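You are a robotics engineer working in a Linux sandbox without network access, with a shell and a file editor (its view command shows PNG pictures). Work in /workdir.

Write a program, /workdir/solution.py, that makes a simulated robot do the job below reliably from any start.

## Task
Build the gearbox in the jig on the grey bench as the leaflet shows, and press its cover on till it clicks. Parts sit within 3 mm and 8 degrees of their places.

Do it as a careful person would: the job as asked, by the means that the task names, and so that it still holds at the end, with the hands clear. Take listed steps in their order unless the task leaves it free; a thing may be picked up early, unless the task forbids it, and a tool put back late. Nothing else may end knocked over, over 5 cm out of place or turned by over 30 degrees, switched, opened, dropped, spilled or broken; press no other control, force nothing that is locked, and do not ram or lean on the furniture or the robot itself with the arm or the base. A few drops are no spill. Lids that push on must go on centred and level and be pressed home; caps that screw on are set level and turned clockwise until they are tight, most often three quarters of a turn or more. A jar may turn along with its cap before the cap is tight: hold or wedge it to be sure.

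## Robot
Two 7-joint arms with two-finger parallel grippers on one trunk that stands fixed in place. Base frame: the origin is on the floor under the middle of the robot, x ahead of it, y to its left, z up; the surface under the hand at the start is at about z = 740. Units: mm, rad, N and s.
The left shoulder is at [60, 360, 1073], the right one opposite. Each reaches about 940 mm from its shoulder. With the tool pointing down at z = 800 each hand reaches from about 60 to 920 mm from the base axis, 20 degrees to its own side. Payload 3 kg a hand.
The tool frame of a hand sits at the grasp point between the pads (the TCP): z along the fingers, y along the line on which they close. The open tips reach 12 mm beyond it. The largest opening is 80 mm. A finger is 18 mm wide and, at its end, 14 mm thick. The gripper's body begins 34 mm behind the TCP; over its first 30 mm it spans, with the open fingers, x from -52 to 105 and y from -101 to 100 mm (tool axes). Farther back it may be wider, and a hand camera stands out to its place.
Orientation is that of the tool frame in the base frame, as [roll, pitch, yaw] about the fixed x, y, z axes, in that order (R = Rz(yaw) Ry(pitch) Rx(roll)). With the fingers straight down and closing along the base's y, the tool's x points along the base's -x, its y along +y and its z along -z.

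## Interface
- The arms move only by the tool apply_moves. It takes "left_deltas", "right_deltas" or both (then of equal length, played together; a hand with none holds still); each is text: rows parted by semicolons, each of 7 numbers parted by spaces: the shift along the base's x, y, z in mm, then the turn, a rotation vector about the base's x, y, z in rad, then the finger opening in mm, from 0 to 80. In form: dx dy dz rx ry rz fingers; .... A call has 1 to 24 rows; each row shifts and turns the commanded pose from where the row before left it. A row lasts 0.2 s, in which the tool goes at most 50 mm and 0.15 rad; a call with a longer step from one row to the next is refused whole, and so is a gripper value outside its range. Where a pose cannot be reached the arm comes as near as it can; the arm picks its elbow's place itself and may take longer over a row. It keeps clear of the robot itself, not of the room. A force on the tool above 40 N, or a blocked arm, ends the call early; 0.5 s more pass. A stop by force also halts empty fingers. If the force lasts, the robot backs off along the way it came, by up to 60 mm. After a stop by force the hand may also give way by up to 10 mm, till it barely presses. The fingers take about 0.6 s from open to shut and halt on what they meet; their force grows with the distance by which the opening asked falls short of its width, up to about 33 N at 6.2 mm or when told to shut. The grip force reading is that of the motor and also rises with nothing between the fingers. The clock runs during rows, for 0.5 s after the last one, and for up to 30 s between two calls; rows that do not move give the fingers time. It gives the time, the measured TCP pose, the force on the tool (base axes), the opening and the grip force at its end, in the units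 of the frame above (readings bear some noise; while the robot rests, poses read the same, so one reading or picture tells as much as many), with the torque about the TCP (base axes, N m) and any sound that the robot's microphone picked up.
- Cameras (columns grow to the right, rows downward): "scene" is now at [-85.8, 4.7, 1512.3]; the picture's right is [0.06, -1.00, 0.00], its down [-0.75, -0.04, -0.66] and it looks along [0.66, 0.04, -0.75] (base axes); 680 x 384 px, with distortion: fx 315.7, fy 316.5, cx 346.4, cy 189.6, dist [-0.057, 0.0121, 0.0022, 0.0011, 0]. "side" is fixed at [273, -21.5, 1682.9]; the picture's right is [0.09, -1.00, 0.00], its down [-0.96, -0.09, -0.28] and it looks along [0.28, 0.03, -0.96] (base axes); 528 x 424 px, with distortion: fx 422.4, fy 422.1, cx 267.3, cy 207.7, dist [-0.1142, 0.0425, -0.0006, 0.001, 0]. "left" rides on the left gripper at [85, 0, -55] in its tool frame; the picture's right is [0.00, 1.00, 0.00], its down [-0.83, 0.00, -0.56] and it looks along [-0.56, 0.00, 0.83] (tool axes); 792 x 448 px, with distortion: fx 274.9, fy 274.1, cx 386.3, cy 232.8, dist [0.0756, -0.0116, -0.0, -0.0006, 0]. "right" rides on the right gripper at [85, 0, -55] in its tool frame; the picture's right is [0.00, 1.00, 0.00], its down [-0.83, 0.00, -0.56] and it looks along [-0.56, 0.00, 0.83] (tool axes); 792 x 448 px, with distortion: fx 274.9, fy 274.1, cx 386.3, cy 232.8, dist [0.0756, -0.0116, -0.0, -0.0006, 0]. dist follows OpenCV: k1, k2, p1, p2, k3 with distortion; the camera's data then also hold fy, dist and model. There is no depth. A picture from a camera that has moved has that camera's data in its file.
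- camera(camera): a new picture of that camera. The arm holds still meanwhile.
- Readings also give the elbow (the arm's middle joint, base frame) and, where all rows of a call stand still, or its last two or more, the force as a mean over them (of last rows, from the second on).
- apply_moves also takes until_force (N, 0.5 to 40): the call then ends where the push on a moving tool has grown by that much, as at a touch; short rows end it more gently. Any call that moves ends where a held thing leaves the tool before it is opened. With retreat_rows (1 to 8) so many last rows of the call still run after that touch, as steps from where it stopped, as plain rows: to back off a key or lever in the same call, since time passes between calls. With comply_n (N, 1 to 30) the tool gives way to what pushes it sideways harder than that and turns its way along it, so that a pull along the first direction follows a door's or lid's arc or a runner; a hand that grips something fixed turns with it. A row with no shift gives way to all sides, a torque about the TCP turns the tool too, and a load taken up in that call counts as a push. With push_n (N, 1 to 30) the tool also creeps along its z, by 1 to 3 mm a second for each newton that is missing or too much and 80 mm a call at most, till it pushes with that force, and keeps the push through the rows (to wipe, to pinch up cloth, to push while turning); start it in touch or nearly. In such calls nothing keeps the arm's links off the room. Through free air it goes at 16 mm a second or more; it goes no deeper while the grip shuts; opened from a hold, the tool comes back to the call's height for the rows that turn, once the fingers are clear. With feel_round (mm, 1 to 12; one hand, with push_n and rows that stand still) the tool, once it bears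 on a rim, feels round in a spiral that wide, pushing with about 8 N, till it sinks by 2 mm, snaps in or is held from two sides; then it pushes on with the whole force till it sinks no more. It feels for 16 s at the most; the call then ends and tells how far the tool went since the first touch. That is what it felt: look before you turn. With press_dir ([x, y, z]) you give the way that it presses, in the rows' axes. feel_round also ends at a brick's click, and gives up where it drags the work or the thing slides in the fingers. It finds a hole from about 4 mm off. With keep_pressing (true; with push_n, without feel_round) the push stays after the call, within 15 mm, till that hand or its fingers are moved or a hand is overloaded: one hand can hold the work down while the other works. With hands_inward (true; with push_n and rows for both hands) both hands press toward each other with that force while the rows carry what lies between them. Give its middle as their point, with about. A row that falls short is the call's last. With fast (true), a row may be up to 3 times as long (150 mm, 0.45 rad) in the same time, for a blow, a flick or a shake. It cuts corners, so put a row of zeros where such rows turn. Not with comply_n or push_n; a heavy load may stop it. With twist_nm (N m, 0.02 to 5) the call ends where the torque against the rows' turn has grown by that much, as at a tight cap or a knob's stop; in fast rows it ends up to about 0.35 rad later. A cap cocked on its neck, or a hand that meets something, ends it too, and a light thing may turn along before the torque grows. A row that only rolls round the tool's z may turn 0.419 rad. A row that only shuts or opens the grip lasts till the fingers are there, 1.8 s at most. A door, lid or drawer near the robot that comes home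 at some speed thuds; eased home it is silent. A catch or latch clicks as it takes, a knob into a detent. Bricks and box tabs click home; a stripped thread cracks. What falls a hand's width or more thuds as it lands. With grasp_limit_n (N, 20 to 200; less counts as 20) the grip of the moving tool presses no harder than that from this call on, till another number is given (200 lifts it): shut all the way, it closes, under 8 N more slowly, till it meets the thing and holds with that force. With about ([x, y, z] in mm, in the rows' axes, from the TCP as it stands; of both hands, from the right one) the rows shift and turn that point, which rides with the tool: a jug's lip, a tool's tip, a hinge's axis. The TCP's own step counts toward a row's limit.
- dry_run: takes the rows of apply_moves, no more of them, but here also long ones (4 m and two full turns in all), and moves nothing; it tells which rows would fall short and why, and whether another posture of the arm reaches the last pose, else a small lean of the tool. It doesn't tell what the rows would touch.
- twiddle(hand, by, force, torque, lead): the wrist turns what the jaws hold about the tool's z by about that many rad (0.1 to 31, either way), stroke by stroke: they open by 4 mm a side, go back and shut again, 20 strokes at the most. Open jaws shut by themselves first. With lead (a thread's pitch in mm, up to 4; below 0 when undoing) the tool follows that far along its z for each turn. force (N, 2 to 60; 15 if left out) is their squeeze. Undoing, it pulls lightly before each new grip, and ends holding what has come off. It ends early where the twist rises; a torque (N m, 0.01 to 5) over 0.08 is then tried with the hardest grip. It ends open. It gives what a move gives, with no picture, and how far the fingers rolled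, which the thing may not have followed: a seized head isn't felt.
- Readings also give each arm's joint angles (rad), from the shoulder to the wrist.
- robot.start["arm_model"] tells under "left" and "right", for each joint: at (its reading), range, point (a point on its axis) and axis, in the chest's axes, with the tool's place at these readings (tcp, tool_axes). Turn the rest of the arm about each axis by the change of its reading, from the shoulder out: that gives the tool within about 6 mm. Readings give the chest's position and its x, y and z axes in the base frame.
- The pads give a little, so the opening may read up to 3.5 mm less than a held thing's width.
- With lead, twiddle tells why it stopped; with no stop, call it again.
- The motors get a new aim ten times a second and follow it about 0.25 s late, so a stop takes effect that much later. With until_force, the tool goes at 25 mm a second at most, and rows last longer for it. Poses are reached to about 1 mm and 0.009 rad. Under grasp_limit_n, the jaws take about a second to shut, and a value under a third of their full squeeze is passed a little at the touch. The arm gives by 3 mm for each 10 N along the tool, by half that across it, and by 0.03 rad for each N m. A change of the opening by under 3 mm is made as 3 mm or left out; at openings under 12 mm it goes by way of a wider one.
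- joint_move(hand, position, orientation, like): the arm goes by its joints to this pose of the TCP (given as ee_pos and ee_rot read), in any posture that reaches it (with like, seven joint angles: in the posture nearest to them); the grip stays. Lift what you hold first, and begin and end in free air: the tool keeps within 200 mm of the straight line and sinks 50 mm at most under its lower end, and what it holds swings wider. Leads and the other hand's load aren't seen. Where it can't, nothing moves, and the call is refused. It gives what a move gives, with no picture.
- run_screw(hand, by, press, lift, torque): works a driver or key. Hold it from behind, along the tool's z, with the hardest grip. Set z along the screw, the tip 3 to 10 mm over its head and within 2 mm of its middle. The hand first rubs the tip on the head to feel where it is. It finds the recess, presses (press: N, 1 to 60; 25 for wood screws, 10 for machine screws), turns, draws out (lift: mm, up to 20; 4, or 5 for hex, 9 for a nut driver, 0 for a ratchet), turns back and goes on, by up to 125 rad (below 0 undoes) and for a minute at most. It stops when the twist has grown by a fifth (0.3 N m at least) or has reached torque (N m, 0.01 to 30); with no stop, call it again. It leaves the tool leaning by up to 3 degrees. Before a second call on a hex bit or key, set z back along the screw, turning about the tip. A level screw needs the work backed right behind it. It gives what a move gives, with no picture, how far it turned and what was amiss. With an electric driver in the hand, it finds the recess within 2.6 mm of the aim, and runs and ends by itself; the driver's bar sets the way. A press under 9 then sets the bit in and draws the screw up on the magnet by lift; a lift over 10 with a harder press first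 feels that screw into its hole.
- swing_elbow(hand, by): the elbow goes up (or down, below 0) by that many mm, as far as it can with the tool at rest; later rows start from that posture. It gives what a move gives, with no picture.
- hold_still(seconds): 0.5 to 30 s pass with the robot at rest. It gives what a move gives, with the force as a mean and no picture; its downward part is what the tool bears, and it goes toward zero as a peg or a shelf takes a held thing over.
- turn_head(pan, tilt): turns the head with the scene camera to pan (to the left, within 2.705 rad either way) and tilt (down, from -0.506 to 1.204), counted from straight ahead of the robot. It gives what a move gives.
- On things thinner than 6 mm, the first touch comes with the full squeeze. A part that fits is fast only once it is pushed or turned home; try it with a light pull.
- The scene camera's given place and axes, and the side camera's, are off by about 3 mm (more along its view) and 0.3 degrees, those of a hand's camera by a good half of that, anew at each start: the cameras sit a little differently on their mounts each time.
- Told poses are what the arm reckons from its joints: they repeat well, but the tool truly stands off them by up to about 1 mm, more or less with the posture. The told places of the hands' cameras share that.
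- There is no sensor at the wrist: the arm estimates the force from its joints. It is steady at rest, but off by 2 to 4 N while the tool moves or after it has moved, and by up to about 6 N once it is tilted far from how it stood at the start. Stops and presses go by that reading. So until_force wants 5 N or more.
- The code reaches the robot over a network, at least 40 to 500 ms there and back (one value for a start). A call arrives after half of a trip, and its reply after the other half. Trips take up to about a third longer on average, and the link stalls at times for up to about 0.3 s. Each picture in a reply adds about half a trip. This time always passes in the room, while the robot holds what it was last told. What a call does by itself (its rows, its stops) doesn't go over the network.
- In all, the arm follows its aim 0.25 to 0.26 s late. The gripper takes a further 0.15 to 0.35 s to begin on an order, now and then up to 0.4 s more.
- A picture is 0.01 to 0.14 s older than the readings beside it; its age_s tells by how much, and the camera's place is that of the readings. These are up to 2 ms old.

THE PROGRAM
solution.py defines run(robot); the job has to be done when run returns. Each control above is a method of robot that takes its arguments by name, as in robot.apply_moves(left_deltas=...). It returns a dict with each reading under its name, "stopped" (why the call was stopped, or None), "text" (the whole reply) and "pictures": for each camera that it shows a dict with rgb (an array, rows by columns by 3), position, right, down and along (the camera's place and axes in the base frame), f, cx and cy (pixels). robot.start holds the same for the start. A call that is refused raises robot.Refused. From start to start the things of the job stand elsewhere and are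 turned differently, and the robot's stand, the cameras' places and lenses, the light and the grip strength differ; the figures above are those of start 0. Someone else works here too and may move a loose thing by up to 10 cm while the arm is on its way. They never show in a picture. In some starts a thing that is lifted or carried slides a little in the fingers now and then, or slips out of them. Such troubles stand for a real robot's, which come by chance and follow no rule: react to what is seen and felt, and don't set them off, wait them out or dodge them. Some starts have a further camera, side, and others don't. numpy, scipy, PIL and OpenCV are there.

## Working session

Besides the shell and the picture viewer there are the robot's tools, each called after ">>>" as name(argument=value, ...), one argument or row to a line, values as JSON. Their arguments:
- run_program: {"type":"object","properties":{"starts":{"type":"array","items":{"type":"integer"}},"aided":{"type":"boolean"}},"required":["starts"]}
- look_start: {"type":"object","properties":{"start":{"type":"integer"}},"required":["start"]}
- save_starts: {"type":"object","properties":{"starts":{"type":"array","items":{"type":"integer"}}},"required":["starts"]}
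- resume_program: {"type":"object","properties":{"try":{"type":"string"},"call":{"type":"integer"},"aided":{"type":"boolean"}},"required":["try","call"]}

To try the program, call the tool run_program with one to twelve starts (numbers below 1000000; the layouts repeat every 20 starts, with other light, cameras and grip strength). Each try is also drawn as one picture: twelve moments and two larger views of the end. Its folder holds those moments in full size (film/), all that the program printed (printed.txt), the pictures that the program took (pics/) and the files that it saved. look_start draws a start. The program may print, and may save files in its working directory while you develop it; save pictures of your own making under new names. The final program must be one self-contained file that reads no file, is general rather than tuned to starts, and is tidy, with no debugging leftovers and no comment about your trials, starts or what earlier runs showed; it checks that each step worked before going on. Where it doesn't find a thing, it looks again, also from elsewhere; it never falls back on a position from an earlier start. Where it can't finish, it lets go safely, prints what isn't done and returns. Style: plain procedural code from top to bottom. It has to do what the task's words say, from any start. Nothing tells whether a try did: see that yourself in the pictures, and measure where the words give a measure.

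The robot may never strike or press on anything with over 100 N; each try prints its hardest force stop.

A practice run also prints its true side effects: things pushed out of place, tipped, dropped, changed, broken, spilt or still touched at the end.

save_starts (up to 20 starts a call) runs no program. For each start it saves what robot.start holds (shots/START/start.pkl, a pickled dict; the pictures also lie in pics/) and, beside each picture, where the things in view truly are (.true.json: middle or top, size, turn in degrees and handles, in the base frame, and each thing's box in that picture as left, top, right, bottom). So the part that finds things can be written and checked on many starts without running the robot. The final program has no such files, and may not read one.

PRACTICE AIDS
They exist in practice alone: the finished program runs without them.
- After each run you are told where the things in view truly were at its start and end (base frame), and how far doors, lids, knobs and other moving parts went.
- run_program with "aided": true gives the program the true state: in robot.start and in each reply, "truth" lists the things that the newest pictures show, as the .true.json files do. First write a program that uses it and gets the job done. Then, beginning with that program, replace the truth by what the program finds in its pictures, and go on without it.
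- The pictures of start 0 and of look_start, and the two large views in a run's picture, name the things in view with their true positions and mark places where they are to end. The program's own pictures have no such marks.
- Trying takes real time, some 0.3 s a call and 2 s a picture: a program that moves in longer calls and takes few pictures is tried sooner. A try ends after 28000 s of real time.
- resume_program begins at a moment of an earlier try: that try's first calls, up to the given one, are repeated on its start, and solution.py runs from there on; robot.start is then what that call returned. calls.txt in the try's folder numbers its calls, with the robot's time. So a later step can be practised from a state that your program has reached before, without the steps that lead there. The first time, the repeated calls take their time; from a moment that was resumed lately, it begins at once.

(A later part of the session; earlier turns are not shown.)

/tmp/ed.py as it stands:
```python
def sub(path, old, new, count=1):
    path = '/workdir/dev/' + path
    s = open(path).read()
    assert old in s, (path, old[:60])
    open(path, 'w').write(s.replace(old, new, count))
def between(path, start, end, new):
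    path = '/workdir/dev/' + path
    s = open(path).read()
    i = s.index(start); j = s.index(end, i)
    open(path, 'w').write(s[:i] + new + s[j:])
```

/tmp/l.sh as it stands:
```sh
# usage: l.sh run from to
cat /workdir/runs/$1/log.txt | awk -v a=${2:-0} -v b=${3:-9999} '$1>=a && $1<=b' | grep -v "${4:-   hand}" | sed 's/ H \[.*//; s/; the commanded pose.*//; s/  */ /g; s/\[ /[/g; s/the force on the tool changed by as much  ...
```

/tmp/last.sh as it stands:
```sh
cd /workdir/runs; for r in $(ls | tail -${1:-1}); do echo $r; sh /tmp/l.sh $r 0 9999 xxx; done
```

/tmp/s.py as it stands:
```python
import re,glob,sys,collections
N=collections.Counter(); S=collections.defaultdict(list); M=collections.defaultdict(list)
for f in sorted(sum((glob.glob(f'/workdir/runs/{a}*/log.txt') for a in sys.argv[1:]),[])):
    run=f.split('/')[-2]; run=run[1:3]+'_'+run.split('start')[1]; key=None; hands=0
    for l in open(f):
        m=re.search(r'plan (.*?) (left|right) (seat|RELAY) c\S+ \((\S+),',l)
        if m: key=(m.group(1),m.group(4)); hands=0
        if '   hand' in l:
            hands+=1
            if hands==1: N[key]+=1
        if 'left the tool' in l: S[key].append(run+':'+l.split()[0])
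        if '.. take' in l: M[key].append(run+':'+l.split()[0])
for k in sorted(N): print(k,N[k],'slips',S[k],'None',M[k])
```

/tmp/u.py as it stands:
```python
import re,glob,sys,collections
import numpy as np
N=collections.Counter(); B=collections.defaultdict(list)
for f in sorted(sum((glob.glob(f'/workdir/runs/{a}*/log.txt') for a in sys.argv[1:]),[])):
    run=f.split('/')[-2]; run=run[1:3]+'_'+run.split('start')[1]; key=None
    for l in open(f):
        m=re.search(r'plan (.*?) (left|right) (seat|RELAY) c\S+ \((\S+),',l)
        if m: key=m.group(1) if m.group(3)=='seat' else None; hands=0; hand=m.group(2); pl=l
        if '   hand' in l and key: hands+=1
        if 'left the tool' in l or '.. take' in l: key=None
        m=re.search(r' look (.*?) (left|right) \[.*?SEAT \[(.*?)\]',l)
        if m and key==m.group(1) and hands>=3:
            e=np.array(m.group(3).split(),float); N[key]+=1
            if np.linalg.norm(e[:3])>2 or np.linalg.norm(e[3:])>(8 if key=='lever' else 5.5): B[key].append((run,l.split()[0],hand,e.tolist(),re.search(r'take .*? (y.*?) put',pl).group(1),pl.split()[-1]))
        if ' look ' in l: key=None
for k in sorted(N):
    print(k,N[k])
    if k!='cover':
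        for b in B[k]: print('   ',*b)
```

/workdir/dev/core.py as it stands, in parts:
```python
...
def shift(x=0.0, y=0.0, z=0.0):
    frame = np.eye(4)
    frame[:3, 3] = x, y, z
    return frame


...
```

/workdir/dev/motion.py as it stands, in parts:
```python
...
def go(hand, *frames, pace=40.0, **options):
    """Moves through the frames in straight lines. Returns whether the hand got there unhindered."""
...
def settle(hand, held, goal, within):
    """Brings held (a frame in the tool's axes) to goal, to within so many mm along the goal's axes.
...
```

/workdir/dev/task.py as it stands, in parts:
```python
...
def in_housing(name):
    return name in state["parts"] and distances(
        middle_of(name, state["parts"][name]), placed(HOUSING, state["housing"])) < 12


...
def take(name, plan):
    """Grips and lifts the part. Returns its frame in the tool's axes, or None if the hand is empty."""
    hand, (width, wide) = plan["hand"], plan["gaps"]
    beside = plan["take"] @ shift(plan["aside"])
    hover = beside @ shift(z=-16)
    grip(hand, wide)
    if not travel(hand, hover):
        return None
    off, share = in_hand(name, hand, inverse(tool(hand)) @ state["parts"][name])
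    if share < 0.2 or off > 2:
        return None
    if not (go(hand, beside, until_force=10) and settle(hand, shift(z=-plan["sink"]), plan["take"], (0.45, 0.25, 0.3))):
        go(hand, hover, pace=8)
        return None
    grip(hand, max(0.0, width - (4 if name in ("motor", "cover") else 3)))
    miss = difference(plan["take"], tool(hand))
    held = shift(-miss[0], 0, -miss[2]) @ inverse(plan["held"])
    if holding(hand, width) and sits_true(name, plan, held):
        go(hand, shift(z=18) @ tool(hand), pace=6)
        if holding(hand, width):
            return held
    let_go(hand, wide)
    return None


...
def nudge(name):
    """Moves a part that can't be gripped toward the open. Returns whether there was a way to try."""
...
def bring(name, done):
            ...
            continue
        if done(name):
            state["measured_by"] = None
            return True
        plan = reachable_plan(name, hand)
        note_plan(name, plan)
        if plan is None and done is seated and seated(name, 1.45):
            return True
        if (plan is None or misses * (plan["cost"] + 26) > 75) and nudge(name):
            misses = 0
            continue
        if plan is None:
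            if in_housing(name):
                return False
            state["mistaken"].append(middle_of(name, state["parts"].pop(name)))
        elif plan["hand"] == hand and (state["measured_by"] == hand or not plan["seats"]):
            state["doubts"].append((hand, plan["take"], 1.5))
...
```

>>> resume_program(
  try="070_start98",
  call=355,
  aided=true,
)

```text
start 98: the program ran to its end; ended at 569 s after 29 calls; force stops 0; side effects: gb cam is still touched; picture: runs/075_start98/film.png
truly, at the start (base frame, mm): pinion motor middle [737.0, 244.0, 748.0], turned -75.0 degrees; yellow crown gear middle [780.0, 38.0, 745.0], turned -33.0 degrees; blue spur gear middle [625.0, 197.0, 760.0], turned -90.0 degrees; green cam gear middle [625.0, 113.0, 760.0], turned -90.0 degrees; white plunger middle [625.0, -160.0, 757.0], turned 90.0 degrees; black lever middle [605.0, -54.0, 747.0], turned 104.0 degrees; labelled cover middle [792.0, -155.0, 744.0], turned -95.0 degrees; pond disc middle [650.0, -405.0, 754.0], turned -90.0 degrees; orange fish middle [780.0, -360.0, 759.0], turned -140.0 degrees; orange fish middle [780.0, -404.0, 759.0], turned -90.0 degrees; orange fish middle [780.0, -448.0, 759.0], turned -40.0 degrees; purple fish middle [780.0, -492.0, 759.0], turned -115.0 degrees; open housing middle [665.0, -20.0, 754.0], turned -90.0 degrees; gearbox leaflet middle [931.0, 81.0, 873.0], turned -90.0 degrees; purple fish middle [780.0, -536.0, 759.0], turned -65.0 degrees; purple fish middle [780.0, -580.0, 759.0], turned -15.0 degrees
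truly, at the end (base frame, mm): pinion motor middle [664.0, 17.0, 757.0], turned -89.0 degrees; yellow crown gear middle [665.0, -3.0, 758.0], turned -90.0 degrees; blue spur gear middle [668.0, -14.0, 756.0], turned -93.0 degrees; green cam gear middle [666.0, -17.0, 776.0], turned -80.0 degrees; white plunger middle [625.0, -160.0, 757.0], turned 90.0 degrees; black lever middle [605.0, -54.0, 747.0], turned 104.0 degrees; labelled cover middle [792.0, -155.0, 744.0], turned -95.0 degrees; open housing middle [665.0, -20.0, 754.0], turned -90.0 degrees; gearbox leaflet middle [931.0, 81.0, 873.0], turned -90.0 degrees; orange fish middle [780.0, -360.0, 759.0], turned -140.0 degrees; pond disc middle [650.0, -405.0, 754.0], turned -90.0 degrees; orange fish middle [780.0, -404.0, 759.0], turned -90.0 degrees; orange fish middle [780.0, -448.0, 759.0], turned -40.0 degrees
```

```bash
sh /tmp/last.sh 2
```

```text
074_start104
 9 293 look crown gear left ['0.97'] SEAT [-0.1 -1.7 0. -19.4 0.5 -3.1] T[-0.3 0.6 -0. ] y-87 t25
 9 293 plan crown gear left RELAY c45.7 (1.5, 7.5) take [649. 46. 772.3] y-158 p0 r0 put [531. 29.9 755.9] y-179 p19 r0 drop -10.7
 14 306 down 7.0 0.1 [0.4, 0.6, 1.6] [-1.2 0.9 -0.3] T[663. 48. 758.] y-86 t25 T[664. 68. 757.] y-89 t0 T[665. 30. 754.] y-90 t0
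 23 317 .. settle ['left'] False
 24 317 settled 7.0 0.0 [-2.9, -1.4, 12.0] [0.3 -0. -0.1] T[664. 49. 758.] y-86 t27 T[665. 68. 757.] y-90 t0 T[666. 31. 754.] y-90 t0
 26 318 shut 0.0 1.9 [-5.3, 1.6, 9.8] [0.6 -1.6 0. ] T[665. 47. 758.] y-79 t67 T[665. 68. 757.] y-90 t0 T[666. 30. 754.] y-90 t0
 28 320 6 0.0 1.0 [0.2, 0.0, -0.5] [1.6 -3.5 -2.1] T[665. 48. 758.] y-79 t67 T[665. 69. 757.] y-90 t0 T[666. 31. 754.] y-90 t0
 30 322 18 0.0 0.6 [0.1, 0.9, -0.8] [1. -3.3 -14.7] T[665. 48. 758.] y-79 t67 T[665. 69. 757.] y-90 t0 T[666. 31. 754.] y-90 t0
075_start98
 7 537 .. calibrate ['right'] 0.94349617
 16 552 look cam gear right ['0.98'] SEAT [2. 1.9 -0.3 21.2 3.5 20.3] T[0.4 0.2 -0.3] y-59 t33
 16 552 plan cam gear right RELAY c48.2 (1.5, 7.5) take [681.2 -18.3 772.5] y-3 p-1 r0 put [539.2 -59.9 755.3] y0 p19 r0 drop -11.2
 20 559 down 8.2 0.1 [-0.2, 1.4, -0.2] [1.6 -0.9 -0.7] T[668. -21. 757.] y-59 t33 T[666. 18. 757.] y-91 t0 T[665. -19. 754.] y-90 t0
 23 562 settled 8.2 0.1 [2.6, -0.3, 3.1] [-0.2 0.2 0.2] T[667. -21. 757.] y-53 t50 T[665. 19. 757.] y-91 t0 T[665. -19. 754.] y-90 t0
 25 564 shut 0.7 39.3 [1.6, -0.2, 3.8] [-0.1 0. 0.2] T[665. -18. 758.] y-78 t34 T[665. 19. 757.] y-91 t0 T[665. -19. 754.] y-90 t0
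 27 567 6 0.7 39.0 [0.5, 0.5, 0.9] [-0.6 0.2 -5.6] T[666. -18. 764.] y-78 t34 T[665. 19. 761.] y-91 t3 T[665. -19. 759.] y-91 t3
 29 569 18 0.7 39.3 [2.1, -0.8, 0.7] [-1. 0.4 -17.4] T[666. -17. 776.] y-80 t35 T[664. 17. 757.] y-89 t0 T[665. -20. 754.] y-90 t0
```

```bash
cd /tmp; cat > /tmp/e1.py <<'E'
from ed import *
sub('task.py','''    if not (go(hand, beside, until_force=10) and settle(hand, shift(z=-plan["sink"]), plan["take"], (0.45, 0.25, 0.3))):
''','''    within = np.array([0.45, 0.25, 0.3]) + plan["sink"] / 2
    if not (go(hand, beside, until_force=10) and settle(hand, shift(z=-plan["sink"]), plan["take"], within)):
''')
sub('task.py','''        if (plan is None or misses * (plan["cost"] + 26) > 75) and nudge(name):''','''        if (plan is None or misses * (plan["cost"] + 26) > (300 if in_housing(name) else 75)) and nudge(name):''')
E
python e1.py; cd /workdir; sh build.sh
```

```text
(no output)
```

>>> run_program(
  starts=[108,109,110,111,112,113,114,115,116,117,118,119],
  aided=true,
)

```text
start 108: the program ran to its end; ended at 495 s after 340 calls; force stops 0; side effects: none; picture: runs/076_start108/film.png
truly, at the start (base frame, mm): pinion motor middle [679.0, -17.0, 748.0], turned -135.0 degrees; yellow crown gear middle [714.0, 106.0, 745.0], turned 157.0 degrees; blue spur gear middle [575.0, 197.0, 760.0], turned -90.0 degrees; green cam gear middle [575.0, 113.0, 760.0], turned -90.0 degrees; white plunger middle [575.0, -160.0, 757.0], turned 90.0 degrees; black lever middle [625.0, -214.0, 747.0], turned -122.0 degrees; labelled cover middle [736.0, -196.0, 744.0], turned -90.0 degrees; pond disc middle [600.0, -405.0, 754.0], turned -90.0 degrees; orange fish middle [730.0, -360.0, 759.0], turned -140.0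 degrees; orange fish middle [730.0, -404.0, 759.0], turned -90.0 degrees; open housing middle [615.0, -20.0, 754.0], turned -90.0 degrees; orange fish middle [730.0, -448.0, 759.0], turned -40.0 degrees; purple fish middle [730.0, -492.0, 759.0], turned -115.0 degrees; purple fish middle [730.0, -536.0, 759.0], turned -65.0 degrees; gearbox leaflet middle [890.0, -53.0, 873.0], turned -89.0 degrees
truly, at the end (base frame, mm): pinion motor middle [615.0, 18.0, 757.0], turned -89.0 degrees; yellow crown gear middle [615.0, -3.0, 758.0], turned -89.0 degrees; blue spur gear middle [615.0, -11.0, 758.0], turned -89.0 degrees; green cam gear middle [394.0, 561.0, 745.0], turned 2.0 degrees; white plunger middle [575.0, -160.0, 757.0], turned 90.0 degrees; black lever middle [625.0, -214.0, 747.0], turned -122.0 degrees; labelled cover middle [736.0, -196.0, 744.0], turned -90.0 degrees; game tub middle [615.0, -619.0, 755.0], turned -90.0 degrees; game motor middle [566.0, -781.0, 748.0], turned -4.0 degrees; pond disc middle [600.0, -405.0, 754.0], turned -90.0 degrees; purple fish middle [730.0, -580.0, 759.0], turned -15.0 degrees; purple fish middle [730.0, -536.0, 759.0], turned -65.0 degrees
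Not finished: the cam gear is not in its place.

start 109: the program ran to its end; ended at 923 s after 585 calls; force stops 0; side effects: none; picture: runs/076_start109/film.png
truly, at the start (base frame, mm): pinion motor middle [442.0, 298.0, 748.0], turned -120.0 degrees; yellow crown gear middle [737.0, 90.0, 745.0], turned 13.0 degrees; blue spur gear middle [575.0, 247.0, 760.0], turned -90.0 degrees; green cam gear middle [575.0, 163.0, 760.0], turned -90.0 degrees; white plunger middle [575.0, -110.0, 757.0], turned 90.0 degrees; black lever middle [498.0, 99.0, 747.0], turned -109.0 degrees; labelled cover middle [720.0, -37.0, 744.0], turned -95.0 degrees; orange fish middle [730.0, -310.0, 759.0], turned -140.0 degrees; orange fish middle [730.0, -354.0, 759.0], turned -90.0 degrees; pond disc middle [600.0, -355.0, 754.0], turned -90.0 degrees; orange fish middle [730.0, -398.0, 759.0], turned -40.0 degrees; open housing middle [615.0, 30.0, 754.0], turned -90.0 degrees; purple fish middle [730.0, -442.0, 759.0], turned -115.0 degrees; purple fish middle [730.0, -486.0, 759.0], turned -65.0 degrees; gearbox leaflet middle [883.0, 18.0, 873.0], turned -97.0 degrees; purple fish middle [730.0, -530.0, 759.0], turned -15.0 degrees
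truly, at the end (base frame, mm): pinion motor middle [615.0, 68.0, 757.0], turned -90.0 degrees; yellow crown gear middle [615.0, 47.0, 758.0], turned -90.0 degrees; green cam gear middle [615.0, 30.0, 758.0], turned -90.0 degrees; white plunger middle [614.0, -6.0, 754.0], turned 91.0 degrees; black lever middle [620.0, 12.0, 757.0], turned -91.0 degrees; labelled cover middle [615.0, 30.0, 764.0], turned -90.0 degrees; game motor middle [566.0, -731.0, 748.0], turned -4.0 degrees; game tub middle [615.0, -569.0, 755.0], turned -90.0 degrees; pond disc middle [600.0, -355.0, 754.0], turned -90.0 degrees; purple fish middle [730.0, -530.0, 759.0], turned -15.0 degrees
The gearbox is built and its cover has clicked.

start 110: the program ran to its end; ended at 1053 s after 574 calls; force stops 0; side effects: none; picture: runs/076_start110/film.png
truly, at the start (base frame, mm): pinion motor middle [597.0, 108.0, 748.0], turned -96.0 degrees; yellow crown gear middle [783.0, 163.0, 745.0], turned 127.0 degrees; blue spur gear middle [675.0, 297.0, 760.0], turned -90.0 degrees; green cam gear middle [675.0, 213.0, 760.0], turned -90.0 degrees; white plunger middle [675.0, -60.0, 757.0], turned 90.0 degrees; black lever middle [699.0, -123.0, 747.0], turned 87.0 degrees; labelled cover middle [737.0, -106.0, 744.0], turned -83.0 degrees; open housing middle [715.0, 80.0, 754.0], turned -90.0 degrees; gearbox leaflet middle [929.0, 132.0, 873.0], turned -86.0 degrees; pond disc middle [700.0, -305.0, 754.0], turned -90.0 degrees
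truly, at the end (base frame, mm): pinion motor middle [715.0, 118.0, 757.0], turned -90.0 degrees; yellow crown gear middle [716.0, 98.0, 758.0], turned -89.0 degrees; blue spur gear middle [715.0, 89.0, 758.0], turned -91.0 degrees; green cam gear middle [715.0, 82.0, 758.0], turned -90.0 degrees; white plunger middle [715.0, 45.0, 754.0], turned 90.0 degrees; black lever middle [721.0, 63.0, 757.0], turned -90.0 degrees; labelled cover middle [716.0, 81.0, 764.0], turned -90.0 degrees; game motor middle [666.0, -681.0, 748.0], turned -4.0 degrees; game tub middle [715.0, -520.0, 755.0], turned -90.0 degrees
The gearbox is built and its cover has clicked.

start 111: the program ran to its end; ended at 733 s after 522 calls; force stops 2, the hardest at 40 N; side effects: none; picture: runs/076_start111/film.png
truly, at the start (base frame, mm): pinion motor middle [700.0, 174.0, 748.0], turned -172.0 degrees; yellow crown gear middle [600.0, 126.0, 745.0], turned 139.0 degrees; blue spur gear middle [625.0, 247.0, 760.0], turned -90.0 degrees; green cam gear middle [625.0, 163.0, 760.0], turned -90.0 degrees; white plunger middle [625.0, -110.0, 757.0], turned 90.0 degrees; black lever middle [715.0, 5.0, 747.0], turned 1.0 degrees; labelled cover middle [673.0, -185.0, 744.0], turned -96.0 degrees; open housing middle [665.0, 30.0, 754.0], turned -90.0 degrees; pond disc middle [650.0, -355.0, 754.0], turned -90.0 degrees; orange fish middle [780.0, -310.0, 759.0], turned -140.0 degrees; orange fish middle [780.0, -354.0, 759.0], turned -90.0 degrees; orange fish middle [780.0, -398.0, 759.0], turned -40.0 degrees
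truly, at the end (base frame, mm): pinion motor middle [666.0, 68.0, 757.0], turned -91.0 degrees; yellow crown gear middle [665.0, 48.0, 758.0], turned -89.0 degrees; blue spur gear middle [665.0, 39.0, 758.0], turned -91.0 degrees; green cam gear middle [665.0, 32.0, 758.0], turned -90.0 degrees; white plunger middle [665.0, -5.0, 754.0], turned 90.0 degrees; black lever middle [671.0, 13.0, 757.0], turned -90.0 degrees; labelled cover middle [666.0, 31.0, 764.0], turned -90.0 degrees; game motor middle [616.0, -731.0, 748.0], turned -4.0 degrees; game tub middle [665.0, -570.0, 755.0], turned -90.0 degrees
The gearbox is built and its cover has clicked.

start 112: the program ran to its end; ended at 730 s after 568 calls; force stops 0; side effects: none; picture: runs/076_start112/film.png
truly, at the start (base frame, mm): pinion motor middle [715.0, 307.0, 748.0], turned -58.0 degrees; yellow crown gear middle [587.0, -59.0, 745.0], turned -1.0 degrees; blue spur gear middle [675.0, 247.0, 760.0], turned -90.0 degrees; green cam gear middle [675.0, 163.0, 760.0], turned -90.0 degrees; white plunger middle [675.0, -110.0, 757.0], turned 90.0 degrees; black lever middle [717.0, -75.0, 747.0], turned -14.0 degrees; labelled cover middle [775.0, -135.0, 754.0], turned -90.0 degrees; open housing middle [715.0, 30.0, 754.0], turned -90.0 degrees; pond disc middle [700.0, -355.0, 754.0], turned -90.0 degrees; orange fish middle [830.0, -310.0, 759.0], turned -140.0 degrees; orange fish middle [830.0, -354.0, 759.0], turned -90.0 degrees
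truly, at the end (base frame, mm): pinion motor middle [715.0, 68.0, 757.0], turned -90.0 degrees; blue spur gear middle [716.0, 39.0, 758.0], turned -90.0 degrees; green cam gear middle [716.0, 30.0, 758.0], turned -89.0 degrees; white plunger middle [715.0, -6.0, 754.0], turned 90.0 degrees; black lever middle [721.0, 12.0, 757.0], turned -90.0 degrees; labelled cover middle [715.0, 30.0, 764.0], turned -91.0 degrees; game motor middle [666.0, -730.0, 748.0], turned -4.0 degrees; game tub middle [715.0, -569.0, 755.0], turned -90.0 degrees
The gearbox is built and its cover has clicked.

start 113: the program ran to its end; ended at 842 s after 542 calls; force stops 0; side effects: none; picture: runs/076_start113/film.png
truly, at the start (base frame, mm): pinion motor middle [678.0, 113.0, 748.0], turned 133.0 degrees; yellow crown gear middle [719.0, -94.0, 745.0], turned 68.0 degrees; blue spur gear middle [575.0, 197.0, 760.0], turned -90.0 degrees; green cam gear middle [575.0, 113.0, 760.0], turned -90.0 degrees; white plunger middle [575.0, -160.0, 757.0], turned 90.0 degrees; black lever middle [634.0, -180.0, 747.0], turned 36.0 degrees; labelled cover middle [675.0, -185.0, 754.0], turned -90.0 degrees; pond disc middle [600.0, -405.0, 754.0], turned -90.0 degrees; orange fish middle [730.0, -360.0, 759.0], turned -140.0 degrees; orange fish middle [730.0, -404.0, 759.0], turned -90.0 degrees; orange fish middle [730.0, -448.0, 759.0], turned -40.0 degrees; purple fish middle [730.0, -492.0, 759.0], turned -115.0 degrees; open housing middle [615.0, -20.0, 754.0], turned -90.0 degrees; purple fish middle [730.0, -536.0, 759.0], turned -65.0 degrees; purple fish middle [730.0, -580.0, 759.0], turned -15.0 degrees; game tub middle [615.0, -620.0, 755.0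], turned -90.0 degrees
truly, at the end (base frame, mm): pinion motor middle [615.0, 18.0, 757.0], turned -90.0 degrees; yellow crown gear middle [615.0, -2.0, 758.0], turned -90.0 degrees; blue spur gear middle [616.0, -11.0, 758.0], turned -90.0 degrees; green cam gear middle [615.0, -19.0, 758.0], turned -89.0 degrees; white plunger middle [615.0, -55.0, 754.0], turned 90.0 degrees; black lever middle [621.0, -37.0, 757.0], turned -90.0 degrees; labelled cover middle [615.0, -19.0, 764.0], turned -91.0 degrees; game tub middle [615.0, -620.0, 755.0], turned -90.0 degrees; game motor middle [566.0, -781.0, 748.0], turned -4.0 degrees; pond disc middle [600.0, -405.0, 754.0], turned -90.0 degrees; purple fish middle [730.0, -580.0, 759.0], turned -15.0 degrees; purple fish middle [730.0, -536.0, 759.0], turned -65.0 degrees
The gearbox is built and its cover has clicked.

start 114: the program ran to its end; ended at 707 s after 506 calls; force stops 0; side effects: none; picture: runs/076_start114/film.png
truly, at the start (base frame, mm): pinion motor middle [515.0, 97.0, 748.0], turned -17.0 degrees; yellow crown gear middle [548.0, -153.0, 746.0], turned 128.0 degrees; blue spur gear middle [575.0, 197.0, 760.0], turned -90.0 degrees; green cam gear middle [575.0, 113.0, 760.0], turned -90.0 degrees; white plunger middle [575.0, -160.0, 757.0], turned 90.0 degrees; black lever middle [513.0, -240.0, 747.0], turned 118.0 degrees; labelled cover middle [675.0, -185.0, 754.0], turned -90.0 degrees; orange fish middle [730.0, -360.0, 759.0], turned -140.0 degrees; orange fish middle [730.0, -404.0, 759.0], turned -90.0 degrees; pond disc middle [600.0, -405.0, 754.0], turned -90.0 degrees; gearbox leaflet middle [854.0, -62.0, 873.0], turned -78.0 degrees; open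 housing middle [615.0, -20.0, 754.0], turned -90.0 degrees; orange fish middle [730.0, -448.0, 759.0], turned -40.0 degrees; purple fish middle [730.0, -492.0, 759.0], turned -115.0 degrees; purple fish middle [730.0, -536.0, 759.0], turned -65.0 degrees; purple fish middle [730.0, -580.0, 759.0], turned -15.0 degrees
truly, at the end (base frame, mm): pinion motor middle [615.0, 18.0, 757.0], turned -90.0 degrees; green cam gear middle [615.0, -19.0, 758.0], turned -90.0 degrees; white plunger middle [615.0, -55.0, 754.0], turned 90.0 degrees; black lever middle [621.0, -37.0, 757.0], turned -90.0 degrees; labelled cover middle [615.0, -20.0, 764.0], turned -90.0 degrees; game tub middle [615.0, -619.0, 755.0], turned -90.0 degrees; game motor middle [566.0, -781.0, 748.0], turned -4.0 degrees; pond disc middle [600.0, -405.0, 754.0], turned -90.0 degrees; purple fish middle [730.0, -580.0, 759.0], turned -15.0 degrees; purple fish middle [730.0, -536.0, 759.0], turned -65.0 degrees
The gearbox is built and its cover has clicked.

start 115: the program ran to its end; ended at 721 s after 508 calls; force stops 0; side effects: none; picture: runs/076_start115/film.png
truly, at the start (base frame, mm): pinion motor middle [518.0, -28.0, 748.0], turned 33.0 degrees; yellow crown gear middle [649.0, 150.0, 745.0], turned 37.0 degrees; blue spur gear middle [575.0, 197.0, 760.0], turned -90.0 degrees; green cam gear middle [575.0, 113.0, 760.0], turned -90.0 degrees; white plunger middle [575.0, -160.0, 757.0], turned 90.0 degrees; black lever middle [543.0, -70.0, 747.0], turned -176.0 degrees; labelled cover middle [676.0, -181.0, 754.0], turned -93.0 degrees; pond disc middle [600.0, -405.0, 754.0], turned -90.0 degrees; open housing middle [615.0, -20.0, 754.0],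 turned -90.0 degrees; orange fish middle [730.0, -360.0, 759.0], turned -140.0 degrees; orange fish middle [730.0, -404.0, 759.0], turned -90.0 degrees; gearbox leaflet middle [850.0, -95.0, 873.0], turned -87.0 degrees; orange fish middle [730.0, -448.0, 759.0], turned -40.0 degrees; purple fish middle [730.0, -492.0, 759.0], turned -115.0 degrees
truly, at the end (base frame, mm): pinion motor middle [615.0, 18.0, 757.0], turned -90.0 degrees; yellow crown gear middle [615.0, -2.0, 758.0], turned -91.0 degrees; blue spur gear middle [616.0, -10.0, 758.0], turned -90.0 degrees; green cam gear middle [615.0, -19.0, 758.0], turned -90.0 degrees; white plunger middle [613.0, -55.0, 754.0], turned 92.0 degrees; black lever middle [620.0, -37.0, 757.0], turned -93.0 degrees; labelled cover middle [615.0, -19.0, 764.0], turned -90.0 degrees; game tub middle [615.0, -620.0, 755.0], turned -90.0 degrees; game motor middle [566.0, -781.0, 748.0], turned -4.0 degrees; pond disc middle [600.0, -405.0, 754.0], turned -90.0 degrees; purple fish middle [730.0, -580.0, 759.0], turned -15.0 degrees; purple fish middle [730.0, -536.0, 759.0], turned -65.0 degrees
The gearbox is built and its cover has clicked.

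start 116: the program ran to its end; ended at 916 s after 584 calls; force stops 0; side effects: none; picture: runs/076_start116/film.png
truly, at the start (base frame, mm): pinion motor middle [596.0, 63.0, 748.0], turned -36.0 degrees; yellow crown gear middle [761.0, 215.0, 745.0], turned 145.0 degrees; blue spur gear middle [675.0, 197.0, 760.0], turned -90.0 degrees; green cam gear middle [675.0, 113.0, 760.0], turned -90.0 degrees; white plunger middle [675.0, -160.0, 757.0], turned 90.0 degrees; black lever middle [792.0, 82.0, 747.0], turned -133.0 degrees; labelled cover middle [777.0, -62.0, 744.0], turned -91.0 degrees; pond disc middle [700.0, -405.0, 754.0], turned -90.0 degrees; open housing middle [715.0, -20.0, 754.0], turned -90.0 degrees
truly, at the end (base frame, mm): pinion motor middle [716.0, 18.0, 757.0], turned -90.0 degrees; yellow crown gear middle [715.0, -2.0, 758.0], turned -90.0 degrees; blue spur gear middle [715.0, -10.0, 758.0], turned -91.0 degrees; green cam gear middle [715.0, -19.0, 758.0], turned -90.0 degrees; white plunger middle [716.0, -56.0, 754.0], turned 90.0 degrees; black lever middle [852.0, 6.0, 743.0], turned -126.0 degrees; labelled cover middle [777.0, -62.0, 744.0], turned -91.0 degrees; game motor middle [666.0, -780.0, 748.0], turned -4.0 degrees; game tub middle [715.0, -619.0, 755.0], turned -90.0 degrees
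Not finished: the lever is not in its place.

start 117: the program ran to its end; ended at 395 s after 292 calls; force stops 0; side effects: none; picture: runs/076_start117/film.png
truly, at the start (base frame, mm): pinion motor middle [460.0, -89.0, 748.0], turned 70.0 degrees; yellow crown gear middle [686.0, -49.0, 745.0], turned 88.0 degrees; blue spur gear middle [575.0, 97.0, 760.0], turned -90.0 degrees; green cam gear middle [575.0, 13.0, 760.0], turned -90.0 degrees; white plunger middle [575.0, -260.0, 757.0], turned 90.0 degrees; black lever middle [484.0, -227.0, 747.0], turned 48.0 degrees; labelled cover middle [724.0, -291.0, 744.0], turned -102.0 degrees; pond disc middle [600.0, -505.0, 754.0], turned -90.0 degrees; orange fish middle [730.0, -460.0, 759.0], turned -140.0 degrees; orange fish middle [730.0, -504.0, 759.0], turned -90.0 degrees; open housing middle [615.0, -120.0, 754.0], turned -90.0 degrees; orange fish middle [730.0, -548.0, 759.0], turned -40.0 degrees
truly, at the end (base frame, mm): pinion motor middle [614.0, -82.0, 757.0], turned -90.0 degrees; yellow crown gear middle [843.0, -437.0, 745.0], turned 59.0 degrees; blue spur gear middle [575.0, 97.0, 760.0], turned -90.0 degrees; green cam gear middle [575.0, 13.0, 760.0], turned -90.0 degrees; white plunger middle [575.0, -260.0, 757.0], turned 90.0 degrees; black lever middle [484.0, -227.0, 747.0], turned 48.0 degrees; labelled cover middle [724.0, -291.0, 744.0], turned -102.0 degrees; pond disc middle [600.0, -505.0, 754.0], turned -90.0 degrees; game tub middle [615.0, -719.0, 755.0], turned -90.0 degrees; game motor middle [566.0, -881.0, 748.0], turned -4.0 degrees; purple fish middle [730.0, -592.0, 759.0], turned -115.0 degrees; purple fish middle [730.0, -636.0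, 759.0], turned -65.0 degrees; orange fish middle [730.0, -548.0, 759.0], turned -40.0 degrees; purple fish middle [730.0, -680.0, 759.0], turned -15.0 degrees
Not finished: the crown gear is not in its place.

start 118: the program ran to its end; ended at 726 s after 499 calls; force stops 0; side effects: none; picture: runs/076_start118/film.png
truly, at the start (base frame, mm): pinion motor middle [737.0, 244.0, 748.0], turned -75.0 degrees; yellow crown gear middle [780.0, 38.0, 745.0], turned -33.0 degrees; blue spur gear middle [625.0, 197.0, 760.0], turned -90.0 degrees; green cam gear middle [625.0, 113.0, 760.0], turned -90.0 degrees; white plunger middle [625.0, -160.0, 757.0], turned 90.0 degrees; black lever middle [605.0, -54.0, 747.0], turned 104.0 degrees; labelled cover middle [792.0, -155.0, 744.0], turned -95.0 degrees; pond disc middle [650.0, -405.0, 754.0], turned -90.0 degrees; open housing middle [665.0, -20.0, 754.0], turned -90.0 degrees; gearbox leaflet middle [931.0, 81.0, 873.0], turned -90.0 degrees; orange fish middle [780.0, -360.0, 759.0], turned -140.0 degrees; orange fish middle [780.0, -404.0, 759.0], turned -90.0 degrees; orange fish middle [780.0, -448.0, 759.0], turned -40.0 degrees
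truly, at the end (base frame, mm): pinion motor middle [665.0, 18.0, 757.0], turned -90.0 degrees; yellow crown gear middle [665.0, -2.0, 758.0], turned -90.0 degrees; blue spur gear middle [666.0, -11.0, 758.0], turned -91.0 degrees; green cam gear middle [665.0, -19.0, 758.0], turned -90.0 degrees; white plunger middle [665.0, -56.0, 754.0], turned 90.0 degrees; black lever middle [670.0, -37.0, 757.0], turned -90.0 degrees; labelled cover middle [665.0, -19.0, 764.0], turned -90.0 degrees; game motor middle [616.0, -781.0, 748.0], turned -4.0 degrees; game tub middle [665.0, -619.0, 755.0], turned -90.0 degrees; pond disc middle [650.0, -405.0, 754.0], turned -90.0 degrees
The gearbox is built and its cover has clicked.

start 119: the program ran to its end; ended at 1026 s after 724 calls; force stops 1, the hardest at 40 N; side effects: none; picture: runs/076_start119/film.png
truly, at the start (base frame, mm): pinion motor middle [693.0, 35.0, 748.0], turned -69.0 degrees; yellow crown gear middle [541.0, 104.0, 745.0], turned 150.0 degrees; blue spur gear middle [575.0, 197.0, 760.0], turned -90.0 degrees; green cam gear middle [575.0, 113.0, 760.0], turned -90.0 degrees; white plunger middle [575.0, -160.0, 757.0], turned 90.0 degrees; black lever middle [484.0, -189.0, 747.0], turned 29.0 degrees; labelled cover middle [696.0, -185.0, 750.0], turned -94.0 degrees; pond disc middle [600.0, -405.0, 754.0], turned -90.0 degrees; orange fish middle [730.0, -360.0, 759.0], turned -140.0 degrees; orange fish middle [730.0, -404.0, 759.0], turned -90.0 degrees; orange fish middle [730.0, -448.0, 759.0], turned -40.0 degrees; purple fish middle [730.0, -492.0, 759.0], turned -115.0 degrees; purple fish middle [730.0, -536.0, 759.0], turned -65.0 degrees; open housing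 middle [615.0, -20.0, 754.0], turned -90.0 degrees; gearbox leaflet middle [843.0, 50.0, 873.0], turned -94.0 degrees; purple fish middle [730.0, -580.0, 759.0], turned -15.0 degrees
truly, at the end (base frame, mm): pinion motor middle [615.0, 17.0, 757.0], turned -90.0 degrees; yellow crown gear middle [615.0, -2.0, 758.0], turned -91.0 degrees; blue spur gear middle [615.0, -11.0, 758.0], turned -90.0 degrees; green cam gear middle [615.0, -19.0, 758.0], turned -90.0 degrees; white plunger middle [615.0, -56.0, 754.0], turned 90.0 degrees; black lever middle [621.0, -37.0, 757.0], turned -89.0 degrees; labelled cover middle [615.0, -20.0, 764.0], turned -90.0 degrees; game tub middle [615.0, -619.0, 755.0], turned -90.0 degrees; game motor middle [566.0, -781.0, 748.0], turned -4.0 degrees; pond disc middle [600.0, -405.0, 754.0], turned -90.0 degrees; purple fish middle [730.0, -580.0, 759.0], turned -15.0 degrees; purple fish middle [730.0, -536.0, 759.0], turned -65.0 degrees
The gearbox is built and its cover has clicked.
```

```bash
cd /workdir; grep -h final runs/076*/log.txt | sed 's/  */ /g'; sh /tmp/l.sh 076_start108 195 340 xxx; echo; sh /tmp/l.sh 076_start117 100 300 xxx
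```

```text
 340 495 final mot[-1 0 0 1 0] cro[0 0 0 1 0] spu[0 0 0 1 0] cam[-580 -221 -13 -88 0] plu[104 -40 3 0 0] lev[176 5 -9 -32 25] cov[176 121 -21 0 0]
 585 923 final mot[0 1 0 0 0] cro[2 1 0 0 0] spu[ 0 0 0 -1 0] cam[2 1 0 0 0] plu[1 0 0 1 0] lev[ 1 1 1 -1 0] cov[ 1 1 -1 0 0]
 574 1053 final mot[-1 0 0 0 0] cro[0 1 0 1 0] spu[ 0 0 0 -1 0] cam[-2 0 0 0 0] plu[-1 0 0 0 0] lev[-1 1 1 0 0] cov[-1 1 -1 0 0]
 522 733 final mot[-1 2 0 -1 0] cro[0 1 0 1 0] spu[ 0 1 0 -1 0] cam[-2 1 0 0 0] plu[-1 1 0 0 0] lev[-1 2 1 0 0] cov[-1 2 -1 0 0]
 568 730 final mot[0 0 0 0 0] cro[ 0 -1 0 0 0] spu[1 1 0 0 0] cam[2 1 0 1 0] plu[1 0 0 0 0] lev[1 1 1 0 0] cov[ 1 0 -1 -1 0]
 542 841 final mot[0 1 0 0 0] cro[0 1 0 0 0] spu[1 2 0 0 0] cam[0 1 0 1 0] plu[0 1 0 0 0] lev[0 2 1 0 0] cov[ 0 1 -1 -1 0]
 506 707 final mot[-1 -1 0 0 0] cro[0 0 0 0 0] spu[ 0 0 0 -1 0] cam[ 0 -1 0 0 0] plu[-1 -1 0 0 0] lev[-1 0 1 0 0] cov[ 0 -1 -1 0 0]
 508 721 final mot[ 0 1 0 -1 0] cro[ 1 0 0 -2 0] spu[ 0 1 0 -1 0] cam[ 0 0 0 -1 0] plu[ 0 -3 0 1 0] lev[ 0 -1 1 -4 0] cov[ 0 0 -1 -1 0]
 584 916 final mot[0 0 0 0 0] cro[ 0 -1 0 0 0] spu[ 0 -1 0 -1 0] cam[ 0 -1 0 0 0] plu[1 0 0 0 0] lev[-43 131 -13 -36 90] cov[ 43 61 -21 -1 0]
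 292 395 final mot[-1 -1 0 0 0] cro[334 228 -13 -31 0] spu[-208 -40 2 0 0] cam[-132 -40 2 0 0] plu[104 -40 3 0 0] lev[ 89 -136 -9 -42 25] cov[171 109 -21 -12 0]
 499 726 final mot[-1 0 0 0 0] cro[0 0 0 0 0] spu[ 0 1 0 -1 0] cam[0 0 0 0 0] plu[0 0 0 0 0] lev[-1 0 1 0 0] cov[-1 0 -1 0 0]
 724 1026 final mot[0 0 0 0 0] cro[ 0 0 0 -1 0] spu[0 0 0 0 0] cam[0 0 0 0 0] plu[0 0 0 0 0] lev[-1 1 1 1 0] cov[ 0 0 -1 0 0]
 195 282 look spur gear left ['0.88'] SEAT [0.3 0. -0.2 -0.2 0. -0.7] T[-0.6 0.2 -0.6] y-89 t22
 203 293 look cam gear left ['0.84', '0.79'] at [575.3 113.1 760.5]  T[-0.3 -0.1 -0.5] y-90 t0
 205 293 plan cam gear left RELAY c17.4 (11.7, 17.7) take [568.9 113.1 770.4] y0 p0 r0 put [499.7 -30. 756.3] y0 p0 r0 drop -12.5
 208 303 hand [0. -0.2 0.1] [-0. 0. 0.] 0.56 gap 18.0 T[-0.3 -0.1 -0.5] y-90 t0 
 215 312 hand [-0.2 -0.4 0.3] [0. 0. -0.] 0.18 gap 10.5 T[-0.3 -0.1 -0.4] y-90 t1 
 236 342 look cam gear left ['0.71', '0.67'] at [507. -31.8 744.8]  T[-0. 0.8 0.2] y-91 t15
 238 342 plan cam gear left seat c0.1 (12.2, 18.2) take [508.2 -33.8 758.2] y-89 p0 r-11 put [613.8 -21.7 775.8] y-89 p0 r0 drop 4.0
 241 351 hand [0. -0.2 0.5] [-0.1 0. -0. ] 0.54 gap 18.2 T[-0. 0.8 0.2] y-91 t15 
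 255 369 .. take ['cam gear'] None
 270 392 look cam gear right ['0.05'] at [507. -31.8 744.8]  T[-109. 531.8 243.2] y1 t14
 270 392 .. look_at ['cam gear', 'right'] False
 273 399 !!  {} None thud
 338 489 .. search ['cam gear'] False
 340 495 final mot[-1 0 0 1 0] cro[0 0 0 1 0] spu[0 0 0 1 0] cam[-580 -221 -13 -88 0] plu[104 -40 3 0 0] lev[176 5 -9 -32 25] cov[176 121 -21 0 0]
 340 495 end 1132

 116 172 look motor right ['0.80'] SEAT [-0.4 -0.2 0.1 0.2 -0.9 0.5] T[-0. -1.1 0.1] y-90 t0
 124 182 look crown gear right ['1.01'] at [685.2 -47.9 744.8]  T[0.8 -1.1 0.2] y88 t26
 126 182 plan crown gear right seat c15.5 (2.2, 8.2) take [679.7 -40.4 760.8] y-78 p-22 r-3 put [619.5 -103. 777.7] y90 p0 r0 drop 4.0
 141 203 look crown gear right ['0.97'] at [685.4 -48.3 744.5]  T[0.6 -0.7 0.5] y88 t26
 143 203 plan crown gear right seat c16.0 (2.2, 8.2) take [679.9 -40.7 760.4] y-79 p-22 r-2 put [619.5 -103.2 777.7] y90 p0 r0 drop 4.0
 146 208 hand [0. -0.2 0.6] [-0.2 -0. -0. ] 0.90 gap 7.6 T[0.6 -0.7 0.5] y88 t26 
 154 218 .. take ['crown gear'] None
 165 235 look crown gear right ['0.05'] at [685.4 -48.3 744.5]  T[157.6 -388.7 0.5] y59 t63
 165 235 .. look_at ['crown gear', 'right'] False
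 216 300 look crown gear right ['0.98'] at [843.7 -435.8 745.3]  T[-0.7 -1.2 -0.3] y59 t63
 216 300 .. search ['crown gear'] True
 222 305 look crown gear right ['0.93'] at [843.4 -435.9 744.9]  T[-0.4 -1.1 0.1] y59 t63
 222 305 NO PLAN crown gear
 222 305 .. nudge ['crown gear'] False
 234 318 !!  {} stopped in row 12 (left hand): the arm was blocked (forearm on something outside)
 234 322 .. travel ['left'] False
 290 389 .. search ['crown gear'] False
 292 395 final mot[-1 -1 0 0 0] cro[334 228 -13 -31 0] spu[-208 -40 2 0 0] cam[-132 -40 2 0 0] plu[104 -40 3 0 0] lev[89 -136 -9 -42 25] cov[171 109 -21 -12 0]
 292 395 end 889
```

```bash
cd /workdir; sh /tmp/l.sh 076_start116 330 600; python /tmp/s.py 076; python /tmp/u.py 076; grep -h -B3 -A2 "at 40 N" runs/076_start11[19]/log.txt | sed 's/  */ /g' | cut -c1-150
```

```text
 375 527 look lever left ['1.01'] at [794.8 84.9 749.2]  T[0.3 0.2 0.4] y-133 t25
 375 527 .. search ['lever'] True
 390 548 look lever left ['0.95'] at [794.2 85. 749.2]  T[0.7 0.1 0.7] y-133 t25
 392 548 plan lever left seat c8.9 (6.4, 12.4) take [789.5 83.2 759.8] y-136 p13 r10 put [720.8 -31.3 774.9] y-90 p-11 r0 drop 6.0
 405 565 !!  {} stopped in row 6 (left hand): the held thing left the tool
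 405 567 .. travel ['left', 'lever'] False
 422 594 look lever right ['0.05'] at [753.6 20.5 760. ]  T[99.9 -9.9 -15.3] y-126 t90
 422 594 .. look_at ['lever', 'right'] False
 455 650 look lever left ['0.69', '0.96'] at [855.9 9.3 742.2]  T[-0.5 0.4 1.3] y-126 t90
 461 670 look lever left ['1.04'] at [856.1 9.4 742.6]  T[-0.7 0.3 0.8] y-126 t90
 461 670 .. search ['lever'] True
 467 678 look lever left ['1.02'] at [856.3 9.4 742.6]  T[-0.9 0.3 0.9] y-126 t90
 467 678 NO PLAN lever
 467 678 .. nudge ['lever'] False
 494 724 look lever right ['0.65', '1.00'] at [856.4 10.8 742.9]  T[-0.8 -1.3 0.3] y-126 t90
 500 741 look lever right ['1.04'] at [855.7 10. 743.6]  T[0. -0.5 -0.4] y-126 t90
 500 741 .. search ['lever'] True
 502 749 .. in_reach ['left'] False
 504 749 .. in_reach ['right'] False
 511 762 look lever left ['1.04'] at [855.9 9.5 742.7]  T[-0.4 0.3 0.7] y-126 t90
 511 762 NO PLAN lever
 511 762 .. nudge ['lever'] False
 560 854 look lever right ['0.32', '0.30', '0.25', '0.12'] at [653.2 -426.9 755.8]  T[195.4 435.5 -10. ] y-126 t90
 560 854 .. look_at ['lever', 'right', 0] False
 582 910 .. search ['lever'] False
 584 916 final mot[0 0 0 0 0] cro[0 -1 0 0 0] spu[0 -1 0 -1 0] cam[0 -1 0 0 0] plu[1 0 0 0 0] lev[-43 131 -13 -36 90] cov[43 61 -21 -1 0]
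 584 916 end 1351
('cam gear', '11.7') 11 slips [] None []
('cam gear', '12.2') 14 slips [] None ['76_108:255', '76_112:267', '76_115:234', '76_119:445']
('cover', '24') 10 slips [] None []
('cover', '72.1') 4 slips [] None []
('crown gear', '13.8') 2 slips [] None []
('crown gear', '2.2') 18 slips [] None ['76_109:169', '76_109:197', '76_111:133', '76_111:153', '76_117:154', '76_119:144']
('lever', '28.6') 1 slips ['76_110:411'] None []
('lever', '6.4') 10 slips ['76_116:405'] None []
('motor', '20') 15 slips [] None ['76_109:57', '76_114:56']
('motor', '31') 1 slips [] None []
('plunger', '7.5') 10 slips [] None []
('spur gear', '2.3') 13 slips ['76_119:328'] None ['76_119:269', '76_119:330']
('spur gear', '9.8') 1 slips [] None []
cam gear 10
cover 9
crown gear 12
    76_112 130 left [1.9, 0.6, 3.5, -0.5, -0.1, -0.9] y0 p0 r21 4.0
lever 9
motor 12
plunger 10
spur gear 11
 116 186 look crown gear right ['0.94'] at [600.2 125.4 744.9] moved [ 0.7 0.1 -0.7 0.1 -0.7 -1.7] T[-0.2 0.6 0.1] y139 t22 H [665.1 29.9 759.8]
 118 186 plan crown gear right seat c5.8 (2.2, 8.2) take [597. 124.9 762.7] y-41 p0 r-8 put [670.4 45.4 777.5] y89 p0 r0 drop 4.0
 121 190 hand [-0.2 0. -0.2] [-0.1 -0. -0.1] 0.94 gap 9.0 T[-0.2 0.6 0.1] y139 t22 
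 131 201 !! apply_moves {} stopped in row 2 (right hand): the force on the tool passed its limit at 40 N (the readings are from after the stop); the c
 133 206 .. take ['crown gear'] None
 143 216 look crown gear right ['0.22', '0.87'] at [606.2 127.9 744.5] moved [-2.9 -5.6 1.8 -0.2 -3.8 -9.3] T[-0.2 0.1 0.5] y124 t26 H [665.1 29.9 759
 145 216 plan crown gear right seat c9.9 (2.2, 8.2) take [605. 125.3 762.3] y-54 p11 r-8 put [670.4 45.4 777.5] y89 p0 r0 drop 4.0
 148 224 hand [-0. -0. -0.9] [-0. -0. -0.1] 0.90 gap 8.5 T[-0.2 0.1 0.5] y124 t26 
 151 228 !! apply_moves {} stopped in row 2 (right hand): the force on the tool passed its limit at 40 N (the readings are from after the stop); the c
 153 231 .. take ['crown gear'] None
 163 242 look crown gear right ['0.90'] at [606.1 127.9 745. ] moved [ 0.1 0.2 0.4 -0.1 -0.6 -1.5] T[-0.1 0.1 0. ] y122 t26 H [665.1 29.9 759.8]
--
 251 362 plan spur gear left seat c4.2 (2.3, 8.3) take [570.7 192.6 774.6] y-89 p0 r0 put [611.3 -15.4 776.5] y-89 p0 r0 drop 4.5
 254 367 hand [0.2 0.2 0.1] [ 0. -0. -0.1] 0.97 gap 8.8 T[ 0.7 -0.1 0.1] y-90 t0 
 266 381 hand [ 0.3 -0.1 -1. ] [ 0.1 -0. -0.2] 0.83 gap 0.8 T[0.4 0.9 0. ] y-91 t24 
 267 381 !! apply_moves {} stopped in row 2 (left hand): the force on the tool passed its limit at 40 N (the readings are from after the stop); the co
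 269 386 .. take ['spur gear'] None
 279 396 look spur gear left ['0.22', '0.86'] at [578.9 196.7 754. ] moved [ 0.5 4.6 -5.9 58.9 1.1 1.9] T[ 0.1 0.3 -0. ] y-105 t63 H [614.6 -19.8 759.
```

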